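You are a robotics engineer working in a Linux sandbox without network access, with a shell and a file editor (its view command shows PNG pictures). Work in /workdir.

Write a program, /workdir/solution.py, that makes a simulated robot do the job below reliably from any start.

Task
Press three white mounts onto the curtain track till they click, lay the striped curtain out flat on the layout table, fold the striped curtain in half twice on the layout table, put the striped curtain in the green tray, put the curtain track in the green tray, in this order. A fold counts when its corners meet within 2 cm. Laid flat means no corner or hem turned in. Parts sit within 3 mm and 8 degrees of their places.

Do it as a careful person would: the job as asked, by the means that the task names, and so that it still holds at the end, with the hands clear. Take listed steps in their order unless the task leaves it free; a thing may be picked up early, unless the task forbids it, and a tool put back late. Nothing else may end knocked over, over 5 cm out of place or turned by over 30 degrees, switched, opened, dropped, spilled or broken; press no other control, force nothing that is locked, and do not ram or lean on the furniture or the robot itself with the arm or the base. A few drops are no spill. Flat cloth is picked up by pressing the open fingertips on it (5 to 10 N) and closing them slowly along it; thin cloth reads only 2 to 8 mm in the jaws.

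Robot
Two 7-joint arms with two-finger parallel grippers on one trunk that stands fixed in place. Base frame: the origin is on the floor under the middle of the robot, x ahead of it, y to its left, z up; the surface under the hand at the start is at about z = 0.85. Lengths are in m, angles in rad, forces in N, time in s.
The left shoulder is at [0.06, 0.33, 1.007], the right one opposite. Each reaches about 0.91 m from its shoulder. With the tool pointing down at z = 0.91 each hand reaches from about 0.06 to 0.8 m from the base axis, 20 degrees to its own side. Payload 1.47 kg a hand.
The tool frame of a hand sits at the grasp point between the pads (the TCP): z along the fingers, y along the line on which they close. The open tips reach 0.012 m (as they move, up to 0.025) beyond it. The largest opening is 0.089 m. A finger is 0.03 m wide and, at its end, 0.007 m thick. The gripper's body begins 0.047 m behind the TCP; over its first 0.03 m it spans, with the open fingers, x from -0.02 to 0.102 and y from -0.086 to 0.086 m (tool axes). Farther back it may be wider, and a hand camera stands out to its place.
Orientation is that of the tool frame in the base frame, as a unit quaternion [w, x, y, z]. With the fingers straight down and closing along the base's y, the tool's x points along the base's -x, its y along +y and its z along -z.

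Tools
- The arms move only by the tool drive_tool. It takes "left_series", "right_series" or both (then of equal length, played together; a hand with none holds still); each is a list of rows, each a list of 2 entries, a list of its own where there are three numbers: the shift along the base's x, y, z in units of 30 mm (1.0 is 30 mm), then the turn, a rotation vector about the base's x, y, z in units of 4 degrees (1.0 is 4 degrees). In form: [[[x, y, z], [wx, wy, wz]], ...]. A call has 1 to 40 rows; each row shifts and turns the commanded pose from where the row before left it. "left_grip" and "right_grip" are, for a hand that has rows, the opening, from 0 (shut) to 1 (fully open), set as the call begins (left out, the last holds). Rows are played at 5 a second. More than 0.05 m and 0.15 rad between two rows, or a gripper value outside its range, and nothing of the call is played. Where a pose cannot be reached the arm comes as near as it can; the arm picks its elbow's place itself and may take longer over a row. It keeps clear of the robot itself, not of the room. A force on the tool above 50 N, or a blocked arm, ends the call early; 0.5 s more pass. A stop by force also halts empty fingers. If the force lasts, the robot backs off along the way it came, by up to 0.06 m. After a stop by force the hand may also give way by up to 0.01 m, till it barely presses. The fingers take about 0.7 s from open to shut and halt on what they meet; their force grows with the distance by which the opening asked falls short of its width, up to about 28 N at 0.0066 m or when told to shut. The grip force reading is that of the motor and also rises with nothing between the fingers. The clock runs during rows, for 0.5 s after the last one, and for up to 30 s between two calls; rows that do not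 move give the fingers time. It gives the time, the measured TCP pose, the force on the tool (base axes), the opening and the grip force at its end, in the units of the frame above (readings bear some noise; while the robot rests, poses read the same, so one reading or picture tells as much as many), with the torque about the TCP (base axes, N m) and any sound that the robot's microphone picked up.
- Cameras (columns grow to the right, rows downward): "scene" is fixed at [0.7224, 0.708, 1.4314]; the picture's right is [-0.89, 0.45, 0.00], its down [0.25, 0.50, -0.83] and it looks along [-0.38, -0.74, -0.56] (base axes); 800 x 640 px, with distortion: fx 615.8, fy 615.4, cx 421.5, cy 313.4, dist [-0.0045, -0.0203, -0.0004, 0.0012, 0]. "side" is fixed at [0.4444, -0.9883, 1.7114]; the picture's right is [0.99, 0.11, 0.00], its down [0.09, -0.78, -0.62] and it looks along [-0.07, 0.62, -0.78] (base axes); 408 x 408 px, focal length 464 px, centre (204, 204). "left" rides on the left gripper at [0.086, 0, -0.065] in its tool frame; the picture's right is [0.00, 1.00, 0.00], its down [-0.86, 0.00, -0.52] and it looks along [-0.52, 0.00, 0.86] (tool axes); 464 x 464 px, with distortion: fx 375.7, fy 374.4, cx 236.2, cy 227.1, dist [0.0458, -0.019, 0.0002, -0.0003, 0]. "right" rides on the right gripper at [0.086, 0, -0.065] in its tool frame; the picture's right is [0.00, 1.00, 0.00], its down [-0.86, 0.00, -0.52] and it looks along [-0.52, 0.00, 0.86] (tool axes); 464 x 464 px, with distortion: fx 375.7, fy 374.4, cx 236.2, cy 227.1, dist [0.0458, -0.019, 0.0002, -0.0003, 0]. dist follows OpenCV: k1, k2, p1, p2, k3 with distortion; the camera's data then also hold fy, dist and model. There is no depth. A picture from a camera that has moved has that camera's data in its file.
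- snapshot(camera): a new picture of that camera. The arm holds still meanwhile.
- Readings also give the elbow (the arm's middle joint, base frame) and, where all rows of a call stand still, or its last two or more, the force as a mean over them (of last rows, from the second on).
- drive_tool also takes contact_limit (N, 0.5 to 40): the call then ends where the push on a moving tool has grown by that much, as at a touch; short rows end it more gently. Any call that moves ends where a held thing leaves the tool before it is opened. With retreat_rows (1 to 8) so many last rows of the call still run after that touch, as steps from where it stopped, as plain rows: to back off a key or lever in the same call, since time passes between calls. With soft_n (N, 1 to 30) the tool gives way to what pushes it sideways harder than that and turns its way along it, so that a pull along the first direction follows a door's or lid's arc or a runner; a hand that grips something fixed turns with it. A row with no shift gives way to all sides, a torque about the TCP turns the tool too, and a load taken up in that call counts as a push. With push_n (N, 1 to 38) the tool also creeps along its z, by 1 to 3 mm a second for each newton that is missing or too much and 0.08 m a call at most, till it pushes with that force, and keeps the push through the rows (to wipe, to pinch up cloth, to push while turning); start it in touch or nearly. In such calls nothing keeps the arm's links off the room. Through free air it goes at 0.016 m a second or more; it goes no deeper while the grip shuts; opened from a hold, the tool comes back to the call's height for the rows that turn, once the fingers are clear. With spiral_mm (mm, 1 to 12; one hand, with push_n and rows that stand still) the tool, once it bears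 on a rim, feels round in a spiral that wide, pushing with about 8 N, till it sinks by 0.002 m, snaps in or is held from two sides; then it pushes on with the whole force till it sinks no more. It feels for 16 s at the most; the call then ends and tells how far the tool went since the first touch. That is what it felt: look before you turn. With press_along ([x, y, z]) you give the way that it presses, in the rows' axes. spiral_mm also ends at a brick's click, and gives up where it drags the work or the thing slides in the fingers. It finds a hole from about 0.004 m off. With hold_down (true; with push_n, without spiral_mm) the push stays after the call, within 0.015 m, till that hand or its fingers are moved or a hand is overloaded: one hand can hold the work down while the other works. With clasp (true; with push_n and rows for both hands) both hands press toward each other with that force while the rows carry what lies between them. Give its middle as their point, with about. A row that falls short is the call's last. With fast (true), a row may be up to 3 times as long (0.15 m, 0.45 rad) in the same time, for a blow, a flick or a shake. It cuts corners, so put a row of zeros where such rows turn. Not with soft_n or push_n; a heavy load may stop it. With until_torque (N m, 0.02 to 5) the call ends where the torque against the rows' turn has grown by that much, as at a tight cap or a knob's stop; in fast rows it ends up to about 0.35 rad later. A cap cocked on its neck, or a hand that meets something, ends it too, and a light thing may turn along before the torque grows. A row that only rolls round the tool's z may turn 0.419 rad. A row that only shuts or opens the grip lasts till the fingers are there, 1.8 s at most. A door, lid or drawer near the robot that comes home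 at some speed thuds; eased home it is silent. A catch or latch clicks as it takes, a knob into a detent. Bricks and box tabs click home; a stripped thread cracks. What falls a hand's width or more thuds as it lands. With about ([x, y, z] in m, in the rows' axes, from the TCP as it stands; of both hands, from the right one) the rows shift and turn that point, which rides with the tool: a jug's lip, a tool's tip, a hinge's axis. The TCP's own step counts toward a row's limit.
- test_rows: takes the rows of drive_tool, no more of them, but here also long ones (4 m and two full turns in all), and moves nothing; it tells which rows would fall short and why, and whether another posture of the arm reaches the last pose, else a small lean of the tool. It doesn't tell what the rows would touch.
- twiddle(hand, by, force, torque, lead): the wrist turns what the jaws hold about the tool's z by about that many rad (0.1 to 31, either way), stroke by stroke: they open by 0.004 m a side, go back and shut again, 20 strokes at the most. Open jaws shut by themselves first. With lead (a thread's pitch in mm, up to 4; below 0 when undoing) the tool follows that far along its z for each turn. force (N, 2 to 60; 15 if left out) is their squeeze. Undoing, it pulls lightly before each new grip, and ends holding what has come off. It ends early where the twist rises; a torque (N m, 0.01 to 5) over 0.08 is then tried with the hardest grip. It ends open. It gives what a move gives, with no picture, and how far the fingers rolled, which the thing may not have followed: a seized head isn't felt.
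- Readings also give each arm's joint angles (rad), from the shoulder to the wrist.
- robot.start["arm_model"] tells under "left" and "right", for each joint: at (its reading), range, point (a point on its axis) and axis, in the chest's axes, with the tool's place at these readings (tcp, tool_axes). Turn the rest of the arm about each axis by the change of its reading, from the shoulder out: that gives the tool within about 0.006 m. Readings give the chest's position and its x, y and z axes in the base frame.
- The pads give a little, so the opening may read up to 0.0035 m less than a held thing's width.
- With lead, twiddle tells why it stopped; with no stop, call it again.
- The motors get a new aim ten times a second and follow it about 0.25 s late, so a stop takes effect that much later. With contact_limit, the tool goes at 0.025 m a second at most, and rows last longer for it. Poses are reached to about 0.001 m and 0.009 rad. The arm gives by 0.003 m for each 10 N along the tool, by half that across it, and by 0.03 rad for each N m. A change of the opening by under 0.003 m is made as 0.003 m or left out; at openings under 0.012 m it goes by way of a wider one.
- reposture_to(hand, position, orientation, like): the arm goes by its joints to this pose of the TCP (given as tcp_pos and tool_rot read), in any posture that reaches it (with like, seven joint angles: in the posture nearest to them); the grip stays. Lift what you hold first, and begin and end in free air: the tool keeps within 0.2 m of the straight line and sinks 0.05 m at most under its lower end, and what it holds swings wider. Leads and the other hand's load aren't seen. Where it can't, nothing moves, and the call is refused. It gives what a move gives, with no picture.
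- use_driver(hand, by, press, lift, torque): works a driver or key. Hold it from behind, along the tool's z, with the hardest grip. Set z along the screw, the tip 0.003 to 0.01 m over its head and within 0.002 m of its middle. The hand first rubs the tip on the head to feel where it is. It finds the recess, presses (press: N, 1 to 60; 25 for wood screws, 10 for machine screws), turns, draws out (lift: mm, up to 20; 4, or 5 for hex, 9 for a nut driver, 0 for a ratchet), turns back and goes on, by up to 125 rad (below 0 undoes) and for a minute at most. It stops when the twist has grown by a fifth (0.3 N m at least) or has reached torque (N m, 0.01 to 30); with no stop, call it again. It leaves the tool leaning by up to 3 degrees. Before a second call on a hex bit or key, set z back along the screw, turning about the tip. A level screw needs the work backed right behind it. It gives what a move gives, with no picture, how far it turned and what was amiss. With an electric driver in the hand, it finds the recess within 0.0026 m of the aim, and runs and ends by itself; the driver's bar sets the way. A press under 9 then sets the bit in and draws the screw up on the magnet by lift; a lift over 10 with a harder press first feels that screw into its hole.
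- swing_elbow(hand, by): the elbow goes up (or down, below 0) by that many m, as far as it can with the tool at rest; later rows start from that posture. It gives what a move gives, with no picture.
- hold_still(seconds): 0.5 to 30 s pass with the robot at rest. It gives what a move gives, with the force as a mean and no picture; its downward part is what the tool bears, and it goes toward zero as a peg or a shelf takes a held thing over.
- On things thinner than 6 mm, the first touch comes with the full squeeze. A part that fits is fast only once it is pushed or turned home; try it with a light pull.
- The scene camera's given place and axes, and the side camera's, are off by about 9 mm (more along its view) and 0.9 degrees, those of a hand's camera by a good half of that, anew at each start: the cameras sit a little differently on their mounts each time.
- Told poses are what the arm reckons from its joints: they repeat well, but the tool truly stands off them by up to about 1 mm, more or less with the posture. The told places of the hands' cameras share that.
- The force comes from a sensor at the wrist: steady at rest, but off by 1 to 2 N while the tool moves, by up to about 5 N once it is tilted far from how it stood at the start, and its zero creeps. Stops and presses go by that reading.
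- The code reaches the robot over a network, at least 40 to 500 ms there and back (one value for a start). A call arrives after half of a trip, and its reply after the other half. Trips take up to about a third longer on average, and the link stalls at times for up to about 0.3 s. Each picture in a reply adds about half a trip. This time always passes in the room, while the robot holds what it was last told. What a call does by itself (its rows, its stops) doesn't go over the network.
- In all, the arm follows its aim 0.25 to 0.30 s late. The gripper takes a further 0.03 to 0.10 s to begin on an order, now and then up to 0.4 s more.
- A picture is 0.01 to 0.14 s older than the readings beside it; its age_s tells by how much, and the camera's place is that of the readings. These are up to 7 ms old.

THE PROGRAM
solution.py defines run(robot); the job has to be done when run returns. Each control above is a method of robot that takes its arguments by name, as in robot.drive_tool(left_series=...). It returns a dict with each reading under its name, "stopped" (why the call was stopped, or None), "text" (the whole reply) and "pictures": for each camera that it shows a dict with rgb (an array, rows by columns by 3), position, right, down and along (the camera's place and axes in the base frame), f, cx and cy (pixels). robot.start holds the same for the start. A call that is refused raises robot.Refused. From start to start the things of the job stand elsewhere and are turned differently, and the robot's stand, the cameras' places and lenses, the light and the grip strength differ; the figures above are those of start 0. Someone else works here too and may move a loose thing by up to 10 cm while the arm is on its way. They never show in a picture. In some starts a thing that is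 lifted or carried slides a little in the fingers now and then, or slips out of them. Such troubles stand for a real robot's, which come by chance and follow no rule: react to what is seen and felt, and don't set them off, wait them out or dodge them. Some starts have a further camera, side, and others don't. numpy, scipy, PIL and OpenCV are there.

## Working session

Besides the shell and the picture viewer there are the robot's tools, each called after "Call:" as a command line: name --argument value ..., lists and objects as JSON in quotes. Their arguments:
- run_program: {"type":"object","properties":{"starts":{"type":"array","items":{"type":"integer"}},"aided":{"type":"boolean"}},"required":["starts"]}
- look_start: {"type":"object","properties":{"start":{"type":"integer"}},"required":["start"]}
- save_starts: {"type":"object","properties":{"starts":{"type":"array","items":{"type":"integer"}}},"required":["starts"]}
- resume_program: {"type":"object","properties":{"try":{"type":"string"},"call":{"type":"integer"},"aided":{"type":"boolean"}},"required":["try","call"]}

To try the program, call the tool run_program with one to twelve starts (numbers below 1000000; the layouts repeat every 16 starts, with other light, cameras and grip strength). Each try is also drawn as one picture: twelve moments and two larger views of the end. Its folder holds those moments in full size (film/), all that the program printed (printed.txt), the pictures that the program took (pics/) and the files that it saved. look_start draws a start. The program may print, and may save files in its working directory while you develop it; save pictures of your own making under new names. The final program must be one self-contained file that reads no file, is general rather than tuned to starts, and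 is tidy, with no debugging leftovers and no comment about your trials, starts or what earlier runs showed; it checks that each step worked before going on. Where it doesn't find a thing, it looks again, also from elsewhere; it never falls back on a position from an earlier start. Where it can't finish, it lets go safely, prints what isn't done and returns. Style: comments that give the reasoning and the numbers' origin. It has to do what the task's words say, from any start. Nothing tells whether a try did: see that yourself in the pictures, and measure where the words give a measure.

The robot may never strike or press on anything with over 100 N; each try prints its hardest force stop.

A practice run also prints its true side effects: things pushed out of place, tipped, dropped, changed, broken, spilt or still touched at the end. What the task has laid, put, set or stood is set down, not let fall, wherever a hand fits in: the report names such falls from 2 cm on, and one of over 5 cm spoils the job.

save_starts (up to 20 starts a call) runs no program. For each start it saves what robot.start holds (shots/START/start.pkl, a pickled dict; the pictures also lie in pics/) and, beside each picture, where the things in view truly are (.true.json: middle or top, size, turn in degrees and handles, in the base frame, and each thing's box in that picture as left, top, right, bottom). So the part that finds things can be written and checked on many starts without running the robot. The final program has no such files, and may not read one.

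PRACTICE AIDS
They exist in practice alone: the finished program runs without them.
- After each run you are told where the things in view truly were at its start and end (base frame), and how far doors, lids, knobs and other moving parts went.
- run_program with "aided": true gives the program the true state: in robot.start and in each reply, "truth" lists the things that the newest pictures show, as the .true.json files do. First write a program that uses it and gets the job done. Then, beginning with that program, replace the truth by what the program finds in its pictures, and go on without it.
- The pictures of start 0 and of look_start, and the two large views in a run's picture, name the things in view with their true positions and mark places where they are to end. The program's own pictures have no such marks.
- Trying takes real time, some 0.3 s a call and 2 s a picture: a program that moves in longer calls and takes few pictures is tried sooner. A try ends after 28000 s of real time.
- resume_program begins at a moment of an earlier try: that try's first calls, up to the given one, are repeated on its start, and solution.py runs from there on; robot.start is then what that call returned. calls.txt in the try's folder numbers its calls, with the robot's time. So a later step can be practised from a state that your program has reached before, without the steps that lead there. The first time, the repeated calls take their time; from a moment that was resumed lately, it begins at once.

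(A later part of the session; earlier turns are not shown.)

```bash
cd /workdir; cat prog/40_cloth.py
```

```text
# ---------------------------------------------------------------------------------- seeing the curtain

FOLDED_SIZE = ([0.407, 0.326], [0.33, 0.205], [0.207, 0.168])     # outlines after 0, 1 and 2 folds


def orange(plan):
    """Body and hem of the striped curtain. Glare takes the hem's (red, yellow) down to
    (0.2, -0.07); the red swatch reads (0.6, -0.17)."""
    return plan.opened((plan.red > 0.16) & (plan.yellow > 0.4 * plan.red - 0.22), 0.003)


def line_through(points):
    middle = points.mean(0)
    direction = np.linalg.svd(points - middle, full_matrices=False)[2][0]
    return middle, direction * np.sign(direction @ (points[-1] - points[0]) + 1e-12)


def crossing(a, b):
    """Where two lines (point, direction) meet."""
    return a[0] + a[1] * ((b[0] - a[0]) @ normal(b[1])) / (a[1] @ normal(b[1]) + 1e-12)


@dataclass
class Corner:
    """A corner of the curtain, with the directions in which its two edges leave it."""
    xy: np.ndarray
    edges: list
    number: int             # of its point on the outline
    taped: bool
    clear: bool             # square, with hem or tape on both edges; else it may be turned in


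class Cloth:
    """The striped curtain from above: orange with cream stripes, a white tape along one edge
    and a dark hem along the other three. An edge that shows neither is a fold."""

    def __init__(self, pictures, near, table):
        self.plan = plan = Plan(pictures, TABLE + 0.002, 0.001, near, (0.42, 0.5))
        # Closing by 20 mm bridges the cream stripes, by 45 mm the tape as well.
        core = largest(plan.closed(orange(plan), 0.02))
        self.found = core.sum() * plan.cell ** 2 > 0.004
        if not self.found:
            return
        close_by = plan.distance(core) < 0.035
        coloured = orange(plan) & close_by
        white = (plan.pale > 0.5) & (plan.grey > 0) & (plan.light > -0.6) & close_by \
            & (plan.closed(coloured, 0.045) | ~table.marked(plan.xy))
        self.tape = plan.opened(plan.closed(white, 0.003), 0.014)   # too wide for a stripe
        # From body to hem the hue, (G - B) / (R - B), drops by 0.09 and the light by 0.3.
        red, blue = np.exp(plan.red + 0.17), np.exp(-plan.yellow - 0.27)
        self.shade = ((1 - blue) / np.maximum(red - blue, 1e-3) / 0.09 + plan.light / 0.3) / 2
        self.coloured = coloured
        # A 3 mm strip of the body shows outside the tape, whose corners the opening has rounded.
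        fringe = (plan.distance(self.tape) < 0.006) & (white | (plan.red > 0.08))
        body = largest(plan.closed(core | coloured | self.tape | fringe, 0.016))
        # Tape that lies on paint leaves a notch.
        body |= plan.closed(body, 0.09) & (plan.distance((plan.pale > 0.5) & table.marked(plan.xy)) < 0.006)
        border = max(cv2.findContours(body.astype(np.uint8), cv2.RETR_EXTERNAL,
                                      cv2.CHAIN_APPROX_NONE)[0], key=len)
        self.body = cv2.fillPoly(np.zeros(body.shape, np.uint8), [border], 1) > 0
        self.tape &= self.body
        self.centre = plan.xy[self.body].mean(0)
        self.whole = plan.distance(~plan.seen)[self.body].min() > 0.003
        # The outline in steps of 1 mm, running anticlockwise.
        points = plan.place(border[:, 0, ::-1])
        if cv2.contourArea(points.astype(np.float32), oriented=True) < 0:
            points = points[::-1]
        run = np.cumsum(norm(points - np.roll(points, 1, 0)))
        self.outline = np.stack([np.interp(np.arange(0, run[-1], 0.001), run, c) for c in points.T], -1)
        # Where the tape lies on paint, white on white, the outline is a guess.
        self.sure = plan.sample(plan.distance(plan.opened((plan.pale > 0.5) & table.marked(plan.xy) & ~self.body, 0.008)),
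                                self.outline) > 0.006
        self.sure |= plan.sample(plan.distance(plan.opened(coloured, 0.008)), self.outline) < 0.003

    def stretch(self, start, first, last):
        """Outline points from `first` to `last` mm on from the point numbered `start`."""
        return self.outline[(start + np.linspace(first, last, abs(last - first) + 1).astype(int))
                            % len(self.outline)]

    def trim(self, start, way, inward):
        """'tape' or 'hem' if the outline shows that from this point on, else None. The hem is
        14 to 21 mm wide and the tape runs from 3 to 28 mm inside the edge."""
        def band(image, first, last, depths):
            return self.plan.sample(image, self.stretch(start, first * way, last * way)
                                    + np.array(depths)[:, None, None] * inward)

        if band(self.tape, 10, 48, [0.013]).mean() > 0.7:
            return 'tape'
        hem, body = (32, 48, [0.005, 0.007, 0.009]), (32, 62, np.arange(0.025, 0.045, 0.002))
        plain = band(self.coloured, *body) > 0.9        # between the stripes
        if band(self.coloured, *hem).mean() > 0.7 and plain.mean() > 0.15 \
                and np.median(band(self.shade, *body)[plain]) - np.median(band(self.shade, *hem)) > 0.55:
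            return 'hem'
        return None

    def corners(self):
        """The sharp bends of the outline that are, or may be, corners of the curtain."""
        ahead, behind = (np.roll(self.outline, n, 0) - self.outline for n in (-30, 30))
        angle = np.arctan2(ahead[:, 0] * behind[:, 1] - ahead[:, 1] * behind[:, 0],
                           (ahead * behind).sum(1)) % (2 * PI)
        sharpest = np.min([np.roll(angle, n) for n in range(-20, 21)], 0)
        to_tape = self.plan.distance(self.tape)
        for i in np.flatnonzero((angle == sharpest) & (angle < 2.3)):
            lines = [line_through(self.stretch(i, 5 * way, 36 * way)) for way in (1, -1)]
            xy, edges = crossing(*lines), [line[1] for line in lines]
            trims = [self.trim(i, 1, normal(edges[0])), self.trim(i, -1, -normal(edges[1]))]
            clear = norm(xy - self.outline[i]) < 0.012 and abs(edges[0] @ edges[1]) < 0.45 \
                and None not in trims and 'hem' in trims
            if not clear:
                middle = heading(ahead[i]) + angle[i] / 2
                xy, edges = self.outline[i], [unit(middle - PI / 4), unit(middle + PI / 4)]
            yield Corner(xy, edges, i, self.plan.sample(to_tape, xy) < 0.03, clear)

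    def edges(self):
        """Pairs of corners with a real edge between them, and how much that is in doubt."""
        for a, b in permutations(list(self.corners()), 2):
            gap, run = norm(b.xy - a.xy), (b.number - a.number) % len(self.outline)
            if 0.14 < gap and run < 1300 * gap + 20:
                trims = [self.trim(a.number + n, 1, normal(line_through(self.stretch(a.number + n, 20, 60))[1]))
                         for n in range(-20, run - 60, 20)]
                bent = 2 - (a.edges[0] - b.edges[1]) @ (b.xy - a.xy) / gap
                folded = trims.count(None) / len(trims)
                if bent < 1 and (folded < 0.5 or a.clear and b.clear):
                    yield a, b, bent + folded + 1.5 * (2 - a.clear - b.clear)

    def tape_ends(self):
        """Points on the visible tape 15 mm from its two ends, the right one first."""
        points = self.plan.xy[self.tape]
        if len(points) < 200:
            return None
        middle, direction = line_through(points)
        along = (points - middle) @ direction * np.sign(direction[1] + 1e-9)
        ends = [points[abs(along - limit) < 0.03] for limit in (along.min(), along.max())]
        return [end[norm(end - np.median(end, axis=0)).argmin()] for end in ends]

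    def quadrangle(self):
        """The corners, anticlockwise, of four straight sides fitted to the outline, and the
        outline's largest distance from those sides."""
        outline = self.outline[self.sure]
        box = cv2.boxPoints(cv2.minAreaRect(outline.astype(np.float32))).astype(float)
        box = box[np.argsort([heading(c - box.mean(0)) for c in box])]
        for _ in range(2):
            sides = [(a, (b - a) / norm(b - a)) for a, b in zip(box, np.roll(box, -1, 0))]
            off = np.array([abs((outline - a) @ normal(d)) for a, d in sides])
            own = [outline[off.argmin(0) == k] for k in range(4)]
            if min(map(len, own)) < 20:
                return box, np.inf
            lines = [line_through(points) for points in own]
            box = np.array([crossing(lines[k - 1], lines[k]) for k in range(4)])
        return box, off.min(0).max()

    def flaw(self, folds=0):
        """How far, in m, the outline is from that of the curtain lying flat, folded that often.
        A corner that is turned in by 2 cm leaves the outline 1 cm inside the straight sides."""
        box, ragged = self.quadrangle()
        sides = norm(np.roll(box, -1, 0) - box)
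        size = np.roll(FOLDED_SIZE[folds] * 2, int(sides[1] + sides[3] > sides[0] + sides[2]))
        skew = abs(norm(box[0] - box[2]) - norm(box[1] - box[3])) / 2
        return max(abs(sides - size).max(), skew, 1.5 * ragged) if self.whole else np.inf

    def between_stripes(self, xy, long):
        """The point nearest to xy, in the direction `long`, that is midway between two stripes."""
        along = np.arange(-1.5, 1.5, 0.02) * STRIPE_PITCH
        cream = self.plan.sample(self.plan.blurred(self.plan.pale, 0.003), xy + along[:, None] * long)
        return xy + np.angle(-cream @ np.exp(2j * PI * along / STRIPE_PITCH)) / (2 * PI) * STRIPE_PITCH * long

    def spread(self):
        """The share of the curtain's area that its outline covers."""
        return self.body.sum() * self.plan.cell ** 2 / (CLOTH_LONG * CLOTH_SHORT)


class Table:
    """What lies on the table that is no part of the job, from a view of all of it."""

    def __init__(self, pictures):
        self.plan = plan = Plan(pictures, TABLE, 0.002, (0.5, 0), (0.42, 0.8))
        curtain = plan.distance(largest(plan.closed(orange(plan), 0.02)))
        other = plan.seen & ~plan.wood & (curtain > 0.035)
        # The paint spots are flat and at most 5 cm across, so they are in nobody's way.
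        things = plan.opened(other & (plan.grey < 0.1), 0.012) | plan.opened(other, 0.06)
        self.marks = plan.distance(plan.seen & (plan.pale > 0.4) & (curtain > 0.035)) < 0.004
        self.clearance = plan.distance(things)
        self.to_curtain = curtain
        wood = plan.xy[plan.opened(plan.wood, 0.02) & (abs(plan.xy[..., 1]) < 0.3)]
        self.edge = np.percentile(wood[:, 0], 0.5)      # x of the table's near edge

    def marked(self, xy):
        return self.plan.sample(self.marks, xy) > 0.5

    def room(self, xy):
        """The least distance of these points from other things and from the table's edge."""
        return min(self.plan.sample(self.clearance, xy).min(), np.min(xy[..., 0]) - self.edge)
```

```bash
cd /workdir; cat prog/50_arms.py
```

```text
# ---------------------------------------------------------------------------------- moving

PARK = {hand: Pose([0.33, 0.45 * SIDE[hand], 1.1], PI) for hand in HANDS}
CLEAR = 0.965       # TCP height at which the fingertips pass over the heaped curtain (7 cm high)


def overhead(xy, z):
    """The pose whose camera, set at 0.54 rad to the fingers, looks straight down on xy."""
    return Pose([xy[0] - 0.04, xy[1], z], PI, (0.54, 0))


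def drawn_in(hand, pose):
    """The pose brought nearer the shoulder if it is at the end of the reach, where an arm stalls."""
    return pose.shifted(min(reach_room(hand, pose) - 0.04, 0) * unit(azimuth(hand, pose.p)))


class Arms:
    """The robot, moved by poses instead of rows, with calibrated pictures."""

    def __init__(self, robot):
        self.robot, self.readings = robot, robot.start
        self.errors = {hand: np.zeros(6) for hand in HANDS}
        self.clicks = 0         # mounts heard to snap on, less those heard to pop off

    def call(self, control, **arguments):
        """Work a control; returns why it was stopped, or None."""
        reply = getattr(self.robot, control)(**arguments)
        for line in reply['text'].splitlines():
            if 'heard:' in line:
                self.clicks += line.count('snap') - line.count('pop')
        self.readings = {**self.readings, **reply}
        return reply['stopped']

    def pose(self, hand):
        p = self.readings[f'{hand}_tcp_pos']
        axes = Rotation.from_quat(np.roll(self.readings[f'{hand}_tool_rot'], -1)).as_matrix()
        slant = max(norm(axes[:2, 2]), 1e-9)
        lean = axes[:2, 2] / slant * math.atan2(slant, -axes[2, 2])
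        yaw = -heading((Pose(p, 0, lean).axes().T @ axes)[:, 0])
        # The last joint tells in which turn the yaw lies.
        rough = azimuth(hand, p) + SIDE[hand] * (self.readings[f'{hand}_joint angles'][6] + PI)
        return Pose(p, rough + wrap(yaw - rough), lean)

    def width(self, hand):
        return self.readings[f'{hand}_grip_width']

    def force(self, hand):
        return np.array(self.readings[f'{hand}_contact_force'])

    def holds(self, hand, least, most):
        return least < self.width(hand) < most and self.readings[f'{hand}_grip_force'] > 12

    def look(self, hand):
        self.call('snapshot', camera=hand)
        return Picture(self.readings['pictures'][hand], self.pose(hand), self.width(hand),
                       self.errors[hand])

    def move(self, paths, opening=None, step=0.04, turn=0.13, rest=0, **options):
        """Lead one or both hands through their poses, in rows of at most `step` and `turn`,
        and add `rest` rows that stand still. Returns why it was stopped, or None."""
        legs = {hand: [self.pose(hand)] + (path if isinstance(path, list) else [path])
                for hand, path in paths.items()}
        rows = {hand: [] for hand in paths}
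        for stage in zip(*(zip(poses, poses[1:]) for poses in legs.values())):
            count = math.ceil(max(max(norm(b.p - a.p) / step, 1e-6,
                                      math.hypot(b.yaw - a.yaw, norm(b.lean - a.lean)) / turn)
                                  for a, b in stage))
            for hand, (a, b) in zip(legs, stage):
                poses = [a.toward(b, i / count) for i in range(count + 1)]
                for old, new in zip(poses, poses[1:]):
                    spin = Rotation.from_matrix(new.axes() @ old.axes().T).as_rotvec(degrees=True)
                    rows[hand].append([((new.p - old.p) / 0.03).tolist(), (spin / 4).tolist()])
        for hand in rows:
            rows[hand] += [[[0, 0, 0], [0, 0, 0]]] * rest
            if opening is not None:
                options[f'{hand}_grip'] = opening / OPEN
        for first in range(0, len(rows[hand]), 40):
            series = {f'{hand}_series': rows[hand][first:first + 40] for hand in rows}
            stopped = self.call('drive_tool', **series, **options)
            if stopped:
                return stopped
        return None

    def stay(self, hands, opening=None, rest=1, **options):
        """Work the jaws or press without moving."""
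        return self.move({hand: [] for hand in hands}, opening, rest=rest, **options)

    def arrived(self, goals, within):
        return all(norm(self.pose(hand).p - goal.p) < within
                   and abs(wrap(self.pose(hand).yaw - goal.yaw)) < 0.1 for hand, goal in goals.items())

    def settle(self, goals, within):
        """Move to the goals and take out what the arms fall short by."""
        for _ in range(3):
            if self.arrived(goals, within):
                break
            self.move(goals, rest=1)
        return self.arrived(goals, within)

    def rise(self, z=CLEAR):
        low = {hand: self.pose(hand).z(z) for hand in HANDS if self.pose(hand).p[2] < z - 0.005}
        if low:
            self.move(low)

    def travel(self, goals, opening=OPEN):
        """Take empty hands up, across and down to their goals; a hand without one makes room."""
        ends = {hand: legal(hand, goals.get(hand, PARK[hand])) for hand in HANDS}
        self.rise()
        paths = {}
        for hand, end in ends.items():
            end = end.z(max(end.p[2], CLEAR))
            paths[hand] = [drawn_in(hand, self.pose(hand).toward(end, t)) for t in (0.2, 0.6)] + [end]
        self.move(paths, opening, step=0.07, turn=0.28, rest=1, fast=True)
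        for hand in HANDS:
            self.unwind(hand, ends[hand])
        return self.settle({hand: ends[hand] for hand in goals}, 0.004)

    def unwind(self, hand, pose):
        """Bring the elbow back above the line from shoulder to wrist. Left to itself it drifts
        round the shoulder, till it hangs low over the table or the first joint is at its limit."""
        if abs(self.readings[f'{hand}_joint angles'][2]) < 1.1:
            return
        # On the way the tool may sink by 0.05 m.
        here, pose = self.pose(hand), pose.z(max(pose.p[2], CLEAR + 0.04))
        if here.p[2] < CLEAR + 0.035:
            self.move({hand: here.z(pose.p[2])})
        turn = azimuth(hand, pose.p)
        try:
            self.call('reposture_to', hand=hand, position=pose.p.tolist(),
                      orientation=np.roll(Rotation.from_matrix(pose.axes()).as_quat(), 1).tolist(),
                      like=[-SIDE[hand] * turn, 0, 0, 1.8, 0, 1.2, SIDE[hand] * (pose.yaw - turn) - PI])
        except self.robot.Refused:
            self.call('swing_elbow', hand=hand, by=0.15)

    def calibrate(self):
        """Look at the bare middle of the table from several sides and heights."""
        shots = [(hand, self.look(hand)) for hand in HANDS]
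        for view in (lambda side: Pose([0.5, 0.16 * side, 0.99], 0.0),
                     lambda side: Pose([0.52, 0.16 * side, 0.99], PI),
                     lambda side: overhead((0.52, 0.2 * side), 1.25)):
            self.travel({hand: view(SIDE[hand]) for hand in HANDS})
            shots += [(hand, self.look(hand)) for hand in HANDS]
        self.errors = camera_errors(shots)

    def survey(self, attempt=0):
        """Three pictures that cover the table; each attempt takes them from other places."""
        x, y = [(0.5, 0.0), (0.58, 0.06), (0.44, -0.06)][attempt % 3]
        left, middle, right = (overhead((x, y + aside), 1.26) for aside in (0.32, 0, -0.32))
        self.travel({'left': left, 'right': middle})
        pictures = [self.look(hand) for hand in HANDS]
        self.travel({'left': left, 'right': right})
        return pictures + [self.look('right')]
```

```bash
cd /workdir; cat prog/60_track.py
```

```text
# ---------------------------------------------------------------------------------- track and mounts

LIFT = 0.042        # clears mounts and track, yet a slip does no harm
TRACK_LIFT = 0.05   # the track's ends have to clear the tray's rim even if it sags in the jaws
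JAWS = 0.042        # opening on the way down to a part: 8 mm of play a side or more
PITCHES = (0, -0.2, 0.2, -0.35, 0.35, -0.5, 0.5)    # tilting the fingers outward adds reach


def fingers(pose, opening=JAWS):
    """Points on the outline of the two fingertips."""
    return pose.drawn_back(-TIP).p[:2] + np.array(
        [side * (opening / 2 + out) * normal(unit(pose.yaw)) + along * FINGER / 2 * unit(pose.yaw)
         for side in (-1, 1) for out in (-0.006, 0.008) for along in (-1, 0, 1)])


class Scene:
    """Track, mounts and free room, as one survey shows them."""

    def __init__(self, pictures, first=None, mistaken=()):
        self.table = table = Table(pictures)
        self.track = find_track(pictures, (0.55, 0.0), (0.38, 0.65))
        self.loose, self.bare = [], []
        if self.track is None:
            return
        plan, taken = table.plan, list(mistaken)
        for number in (-1, 0, 1):
            if has_mount(pictures, self.track.stud(number)):
                taken.append(self.track.stud(number))
            else:
                self.bare.append(number)
        for picture in pictures:
            for xy in find_mounts([picture], picture.position, 0.34):
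                if all(norm(xy - other) > 0.015 for other in taken) and self.track.distance(xy) > 0.013 \
                        and xy[0] > table.edge:
                    taken.append(xy)
                    self.loose.append(Mount.resting(xy))
        away = lambda spots: np.min([norm(plan.xy - xy) for xy in spots], 0, initial=1) > 0.026
        cloth = (table.to_curtain == 0) | ((table.to_curtain < 0.035) & ~plan.wood & plan.seen & away(taken))
        self.to_cloth = plan.distance(cloth) - plan.distance(~cloth)
        # Whatever else is white before anything has been touched is paint.
        self.paint = first.paint if first else \
            (plan.grey > 0.3) & away(taken) & (self.track.distance(plan.xy) > 0.02)
        if len(self.loose) < len(self.bare):
            unknown = (plan.grey > 0.5) & ~self.misleading(plan.xy, plan.xy) & away(taken) \
                & (table.clearance > 0.01) & (self.to_cloth > 0) & (plan.xy[..., 0] > table.edge)
            self.loose += self.toppled(pictures, plan.blurred(unknown, 0.006) > 0.3)

    def painted(self, xy):
        return self.table.plan.sample(self.paint, xy) > 0.5

    def misleading(self, ground, xy):
        return self.painted(ground) | (self.table.plan.sample(self.to_cloth, xy) < -0.01) \
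            | (self.track.distance(xy) < TRACK_WIDTH / 2 + 0.001)

    def toppled(self, pictures, unknown):
        """As many mounts as are missing, from among the white patches that nothing explains."""
        fits = []
        for index in cv2.connectedComponentsWithStats(unknown.astype(np.uint8))[3][1:]:
            xy = self.table.plan.place(index[::-1])
            fits.append(max((inspect_mount(picture, xy, self.misleading) for picture in pictures
                             if abs(picture.position[1] - xy[1]) < 0.27),
                            key=lambda fit: fit[0], default=(0, None)))
        fits.sort(key=lambda fit: -fit[0])
        return [mount for score, mount in fits[:len(self.bare) - len(self.loose)] if score > 0.52]

    def room(self, points, mount=None, track=True):
        """The least distance of the points from anything but that mount (and the track)."""
        gaps = [self.table.room(points), self.table.plan.sample(self.to_cloth, points).min()]
        gaps += [norm(points - other.head[:2]).min() - (0.013 if other.upright() else 0.02)
                 for other in self.loose if other is not mount]
        if track:
            gaps.append(self.track.distance(points).min() - TRACK_WIDTH / 2 - 0.002)
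        return min(gaps)

    def way(self, start, end):
        """A point by way of which something carried low gets round the curtain."""
        def cost(via):
            line = np.concatenate([np.linspace(start, via, 20), np.linspace(via, end, 20)])
            gap = self.table.plan.sample(self.to_cloth, line)
            return norm(via - start) + norm(end - via) + np.maximum(0.06 - gap, 0).sum()
        return min([(start + end) / 2] + grid(np.arange(0.4, 0.65, 0.04), np.arange(-0.2, 0.4, 0.04)),
                   key=cost)


class TrackWork:
    """Everything that is done with the track and its mounts."""

    def __init__(self, arms):
        self.arms = arms
        self.first = None       # the scene before anything was touched
        self.mistaken = []      # spots that looked like a mount only from afar
        self.misses = 0         # grasps in a row that failed; the next is then made another way

    def survey(self):
        """A scene with the track and all three mounts in it, or as many as can be found."""
        scenes = []
        for attempt in range(3):
            scene = Scene(self.arms.survey(attempt), self.first, self.mistaken)
            if scene.track:
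                self.first = self.first or scene
                scenes.append(scene)
                if len(scene.loose) >= len(scene.bare):
                    break
        if not scenes:
            raise GiveUp('the track is nowhere to be seen')
        return max(scenes, key=lambda scene: len(scene.loose) - len(scene.bare))

    def fit_mounts(self):
        for _ in range(24):
            scene = self.survey()
            if not scene.bare and self.arms.clicks >= 3:
                return scene
            if not self.workable(scene.track):
                self.move_track(scene, self.work_place(scene))
            elif not scene.bare:
                self.press_all(scene.track)
            elif scene.loose:
                self.fit_one(scene)
            elif self.mistaken:
                self.mistaken = []
            else:
                CurtainWork(self.arms, scene.table).pull_aside(scene.track)     # it may hide a mount
        raise GiveUp('not all mounts have clicked')

    @staticmethod
    def workable(track, spare=0.008):
        """Whether either hand gets above every stud with its fingers upright."""
        return all(reach_room(hand, Pose(at_height(track.stud(number), 0.93), 0)) > spare
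                   for hand in HANDS for number in (-1, 1))

    def work_place(self, scene):
        places = [Track(xy, angle) for xy in grid(np.arange(0.38, 0.6, 0.02), np.arange(-0.12, 0.1, 0.03))
                  for angle in np.arange(0, PI, PI / 12)]
        return max((place for place in places if self.workable(place, 0.02)),
                   key=lambda place: min(scene.room(place.outline(), track=False), 0.06)
                   - 0.01 * norm(place.centre - scene.track.centre))

    def choose(self, ways, what):
        """The cheapest of these ways, or after misses one further down the list."""
        ways = sorted(ways, key=lambda way: way[0])
        if not ways:
            raise GiveUp(f'{what} is out of reach')
        return ways[3 * self.misses % len(ways)]

    # -- carrying

    def take(self, hand, pose, width, opening=JAWS):
        """Go down round a part and shut the jaws; True if they hold something of that width.
        Cloth that is caught with it does not show in the width, but pulls at the hand."""
        arms = self.arms
        arms.settle({hand: pose.drawn_back(0.035)}, 0.001)
        if not arms.move({hand: pose}, opening, contact_limit=6):
            arms.stay([hand], 0, rest=2)
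            if arms.holds(hand, width - 0.002, width + 0.001) and norm(arms.force(hand)[:2]) < 7:
                self.misses = 0
                return True
        self.misses += 1
        self.let_go(hand)
        return False

    def carry(self, hand, path, width):
        """False if the part has slipped out on the way."""
        self.arms.move({hand: path}, step=0.03, rest=1)
        return self.arms.holds(hand, width - 0.003, width + 0.003)

    def put_down(self, hand, pose):
        """Lower what the hand holds till it stands, let go and lift the hand clear."""
        self.arms.move({hand: pose.up(0.012)})
        self.arms.move({hand: pose.up(-0.008)}, contact_limit=4)
        self.let_go(hand)

    def let_go(self, hand):
        self.arms.stay([hand], min(self.arms.width(hand) + 0.014, JAWS))
        self.arms.move({hand: self.arms.pose(hand).drawn_back(0.05)})

    # -- the track

    @staticmethod
    def track_grasp(centre, offset, yaw, pitch, roll=0.0):
        """A pose across the track, with the lowest corner of a fingertip 3 mm above the table."""
        tip = at_height(centre + offset * unit(yaw), TABLE + 0.0035 + FINGER / 2 * abs(pitch) + 0.016 * abs(roll))
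        return Pose(tip, yaw, pitch * unit(yaw) + roll * normal(unit(yaw))).drawn_back(TIP)

    def track_grasps(self, scene, place, floor, detour):
        """All ways (cost, hand, yaw, offset, pitch, roll, pose at the end) to move the track there."""
        # Clear of the studs, and as near the middle as may be, so that it hangs level.
        offsets = [way * offset for offset in (0.038, 0.075, 0.146) for way in (-1, 1)]
        yaws = (scene.track.angle, scene.track.angle + PI)
        for hand, yaw, offset, pitch, roll in product(HANDS, yaws, offsets, PITCHES, (0, -0.15, 0.15)):
            grasp = legal(hand, self.track_grasp(scene.track.centre, offset, yaw, pitch, roll))
            for turned in (place.angle, place.angle + PI):
                end = legal(hand, self.track_grasp(place.centre, offset, turned, pitch).up(floor - TABLE))
                if feasible(hand, grasp.up(LIFT), end.up(LIFT), end.up(LIFT).shifted(detour)):
                    cramped = max(0.01 - scene.room(fingers(grasp), track=False), 0)
                    cost = 10 * abs(offset) + abs(pitch) + 5 * abs(roll) + 100 * cramped \
                        + 0.1 * abs(end.yaw - grasp.yaw)
                    yield cost, hand, yaw, offset, pitch, roll, end

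    def move_track(self, scene, place, floor=TABLE, detour=(0, 0)):
        """Try once to move the track to a place, coming in from `detour` off it. The next look
        tells whether that worked."""
        arms = self.arms
        _, hand, yaw, offset, pitch, roll, end = self.choose(
            self.track_grasps(scene, place, floor, detour), 'the track')
        grasp = legal(hand, self.track_grasp(scene.track.centre, offset, yaw, pitch, roll))
        arms.travel({hand: grasp.drawn_back(0.08)}, JAWS)
        guess = Track(scene.track.centre + np.clip(offset, -0.075, 0.075) * unit(yaw), yaw)
        stretch = fit_track_edges([arms.look(hand)], guess, 0.022)
        if stretch is None:
            self.misses += 1
            return
        grasp = grasp.at(grasp.p + at_height(stretch.centre - guess.centre, 0))
        path = [pose.z(grasp.p[2] + TRACK_LIFT) for pose in (grasp, end.shifted(detour), end)]
        if self.take(hand, grasp, TRACK_WIDTH, 0.032 if roll else JAWS) and self.carry(hand, path, TRACK_WIDTH):
            self.put_down(hand, end)

    def park_track(self):
        """Get the finished track out of the curtain's way, beyond the tray; returns the table."""
        for _ in range(8):
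            scene = self.fit_mounts()
            if scene.track.outline()[:, 1].max() < -0.23:
                return scene.table
            places = [Track(xy, angle) for xy in grid(np.arange(0.5, 0.75, 0.01), (-0.41,))
                      for angle in (PI / 2 - 0.2, PI / 2, PI / 2 + 0.2)]
            place = max(places, key=lambda place: min(scene.room(place.outline(), track=False), 0.06)
                        - 0.01 * place.centre[0])
            self.move_track(scene, place, detour=(-0.045, 0.28))       # round the tray's corner
        raise GiveUp('the track could not be moved out of the way')

    def into_tray(self, tray):
        """Lay the track along the left wall of the tray, beside the curtain."""
        place = Track(tray.across(0.094), tray.angle)
        for _ in range(8):
            scene = Scene(look_at_tray(self.arms), self.first)
            if scene.track is None:
                scene = self.survey()
            if tray.holds(scene.track.outline()):
                return
            self.move_track(scene, place, TRAY_FLOOR)
        raise GiveUp('the track is not in the tray')

    # -- mounts

    @staticmethod
    def mount_grasps(scene, mounts):
        """All ways (cost, hand, mount, yaw, pitch, shift, room for the fingers) to take one of these."""
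        for mount in mounts:
            yaws, pitches, shifts, best = np.arange(0, 2 * PI, PI / 12), PITCHES, (0, -0.008, 0.008), 0
            if mount.on_side():     # the fingers should point at its foot, to be tilted back later
                yaws, shifts, best = (heading(-mount.axis), heading(mount.axis)), (0,), 0.35
            elif not mount.upright():
                pitches, shifts, best = (0.2,), (0,), 0.2
            for yaw, pitch, shift in product(yaws, pitches, shifts):
                pose = mount.grasp(yaw, pitch, shift)
                room = scene.room(fingers(pose), mount)
                for hand in HANDS:
                    if feasible(hand, pose.up(LIFT)):
                        cost = 2 * abs(pitch - best) + 40 * abs(shift) + 100 * max(0.012 - room, 0) \
                            + norm(mount.head[:2] - SHOULDER[hand][:2]) - 0.1 * yaw_room(hand, pose) \
                            + 5 * (mount.axis[:2] @ unit(yaw) > 0.5)
                        yield cost, hand, mount, yaw, pitch, shift, room

    def fit_one(self, scene):
        """Try once to fit a mount, or first to stand it where it can be taken upright."""
        arms, mounts = self.arms, scene.loose
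        for _ in range(3):
            ways = list(self.mount_grasps(scene, mounts))
            if not ways:
                return self.fetch(mounts[0])
            _, hand, mount, yaw, pitch, shift, room = self.choose(ways, 'a mount')
            if room < 0.002 and scene.track.distance(mount.head[:2]) < 0.045:
                return self.move_track(scene, self.work_place(scene))
            arms.travel({hand: mount.grasp(yaw, pitch, shift).drawn_back(0.055)}, JAWS)
            score, seen = inspect_mount(arms.look(hand), mount.head, scene.misleading)
            if score < 0.5:
                return self.mistaken.append(mount.head[:2])
            if seen.axis @ mount.axis > 0.9:
                break
            scene.loose[scene.loose.index(mount)], mounts = seen, [seen]
        else:
            return None
        if seen.on_side():
            yaw += wrap(heading(seen.axis) - heading(mount.axis))
        if not self.take(hand, legal(hand, seen.grasp(yaw, pitch, shift)), MOUNT_HEAD):
            return None
        mount.head, mount.axis, grasp = seen.head, seen.axis, arms.pose(hand)
        if not (seen.upright() and pitch == 0 and self.seat(scene, hand, mount, grasp)) \
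                and arms.holds(hand, MOUNT_HEAD - 0.004, MOUNT_HEAD + 0.004):
            self.stand_mount(scene, hand, mount, grasp)
        return None

    def fetch(self, mount):
        """Slide a mount that has rolled far off nearer, with the fingers slanted outward."""
        arms, hand = self.arms, 'left' if mount.head[1] > 0 else 'right'
        yaw = azimuth(hand, mount.head) + PI
        grasps = [legal(hand, mount.grasp(yaw, -pitch)) for pitch in np.arange(0.3, 1.05, 0.1)]
        grasp = next((grasp for grasp in grasps if feasible(hand, grasp)), None)
        if grasp is None:
            raise GiveUp('a mount is out of reach')
        arms.travel({hand: grasp.drawn_back(0.07)}, 0.06)
        arms.move({hand: grasp}, contact_limit=6)
        arms.stay([hand], 0, rest=2)
        if arms.holds(hand, 0.012, 0.035):
            arms.move({hand: grasp.shifted(0.12 * unit(yaw))}, contact_limit=6)
        self.let_go(hand)

    def stand_mount(self, scene, hand, mount, grasp):
        """Set the held mount on a free spot where it is easy to take. One that has toppled is
        tilted back by 1 rad or more on the way, and drops onto its foot (or side) from there."""
        here = self.arms.pose(hand)
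        behind = np.array([0, 0] if mount.upright() else [0, 0.05, 0.1])[:, None]   # room for the hand
        spot = max(grid(np.arange(0.5, 0.68, 0.02), np.arange(-0.1, 0.3, 0.02) * SIDE[hand]),
                   key=lambda xy: min(scene.room(xy - behind * unit(azimuth(hand, xy)), mount), 0.06)
                   + min(reach_room(hand, Pose(at_height(xy, 0.93), 0)), 0.04)
                   - 0.02 * norm(xy - here.p[:2]) - 0.03 * scene.painted(ring(xy, 0.015)).mean())
        end = here.at(at_height(spot, grasp.p[2]))
        if mount.axis[:2] @ unit(grasp.yaw) > 0.5:      # could only be taken the wrong way round
            end = replace(end, yaw=azimuth(hand, spot) + SIDE[hand] * PI / 2)
        elif not mount.upright():
            pitch = max(grasp.lean @ unit(grasp.yaw) - ON_SIDE, -1.0)
            end = pitched(Mount.resting(spot).head, azimuth(hand, spot) + PI, pitch, norm(mount.head - grasp.p))
        end = legal(hand, end)
        if self.carry(hand, [here.z(grasp.p[2] + LIFT), end.up(LIFT)], MOUNT_HEAD):
            self.put_down(hand, end)

    def seat(self, scene, hand, mount, grasp):
        """Put the held mount on a bare stud and press it; False if the hand still has it."""
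        arms, track = self.arms, scene.track
        # The jaws centre the mount between them; along their width it stays where it stood.
        offset = (grasp.p - mount.head)[:2] @ unit(grasp.yaw)
        below_tcp = grasp.p[2] - TABLE - MOUNT_HEIGHT
        dot = find_held_mount(arms.look(hand), below_tcp, abs(offset) + 0.005)
        # Hover across the track and 25 mm past the stud, so that the camera sees it.
        hovers = [(number, legal(hand, Pose(at_height(track.stud(number) + (0.025 + offset) * unit(yaw),
                                                      grasp.p[2] + LIFT), yaw)))
                  for number in scene.bare for yaw in (track.angle - PI / 2, track.angle + PI / 2)]
        number, hover = max(hovers, key=lambda way: min(yaw_room(hand, way[1]), 0.8)
                            + min(reach_room(hand, way[1]), 0.02) * 30
                            - 0.05 * abs(way[1].yaw - grasp.yaw))
        via = grasp.toward(hover, 0.5).at(at_height(scene.way(grasp.p[:2], hover.p[:2]), hover.p[2]))
        if not (self.carry(hand, [grasp.up(LIFT), via, hover], MOUNT_HEAD) and arms.settle({hand: hover}, 0.003)):
            return False
        picture = arms.look(hand)
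        stud, dot_now = find_stud(picture, track, number), find_held_mount(picture, below_tcp, 0.02)
        # If the mount has slid in the jaws, one picture cannot tell which way.
        slid = dot is not None and (dot_now is None or norm(dot_now - dot) > 0.0035)
        if stud is None or slid:
            return False
        home = hover.at(at_height(stud + offset * unit(hover.yaw), grasp.p[2] + TRACK_TOP - TABLE))
        start = home.up(STUD_HEIGHT + 0.003)
        if not self.carry(hand, [home.z(hover.p[2]), start], MOUNT_HEAD) or arms.force(hand)[2] > 5:
            return False
        arms.settle({hand: start}, 0.0004)
        if not (arms.arrived({hand: start}, 0.0015) and self.press(hand, home)):
            return False
        self.let_go(hand)
        return True

    def press(self, hand, home):
        """Press the held mount till it clicks; True if it has gone down over the stud."""
        arms, clicks = self.arms, self.arms.clicks
        down = lambda: arms.pose(hand).p[2] < home.p[2] + 0.003
        arms.move({hand: home.up(0.001)}, contact_limit=4)
        if not down():      # it bears on the stud's top or chamfer
            arms.stay([hand], push_n=25, spiral_mm=4)
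        for force in (25, 35):
            if arms.clicks == clicks and down():
                arms.stay([hand], rest=5, push_n=force)
        return arms.holds(hand, MOUNT_HEAD - 0.004, MOUNT_HEAD + 0.004) and (arms.clicks > clicks or down())

    def press_all(self, track):
        """Press the mounts that sit on the studs with shut fingertips till all have clicked."""
        arms = self.arms
        for number in (-1, 0, 1):
            if arms.clicks < 3:
                hand = 'left' if track.stud(number)[1] > 0 else 'right'
                top = Pose(at_height(track.stud(number), TRACK_TOP + MOUNT_HEIGHT + TIP), PI)
                arms.travel({hand: top.up(0.015)}, 0)
                arms.move({hand: legal(hand, top)}, contact_limit=4)
                arms.stay([hand], rest=5, push_n=30)
        arms.clicks = max(arms.clicks, 3)       # what takes 30 N without a sound is home already


def look_at_tray(arms):
    arms.travel({'right': overhead((0.48, -0.46), 1.3)})
    return [arms.look('right')]
```

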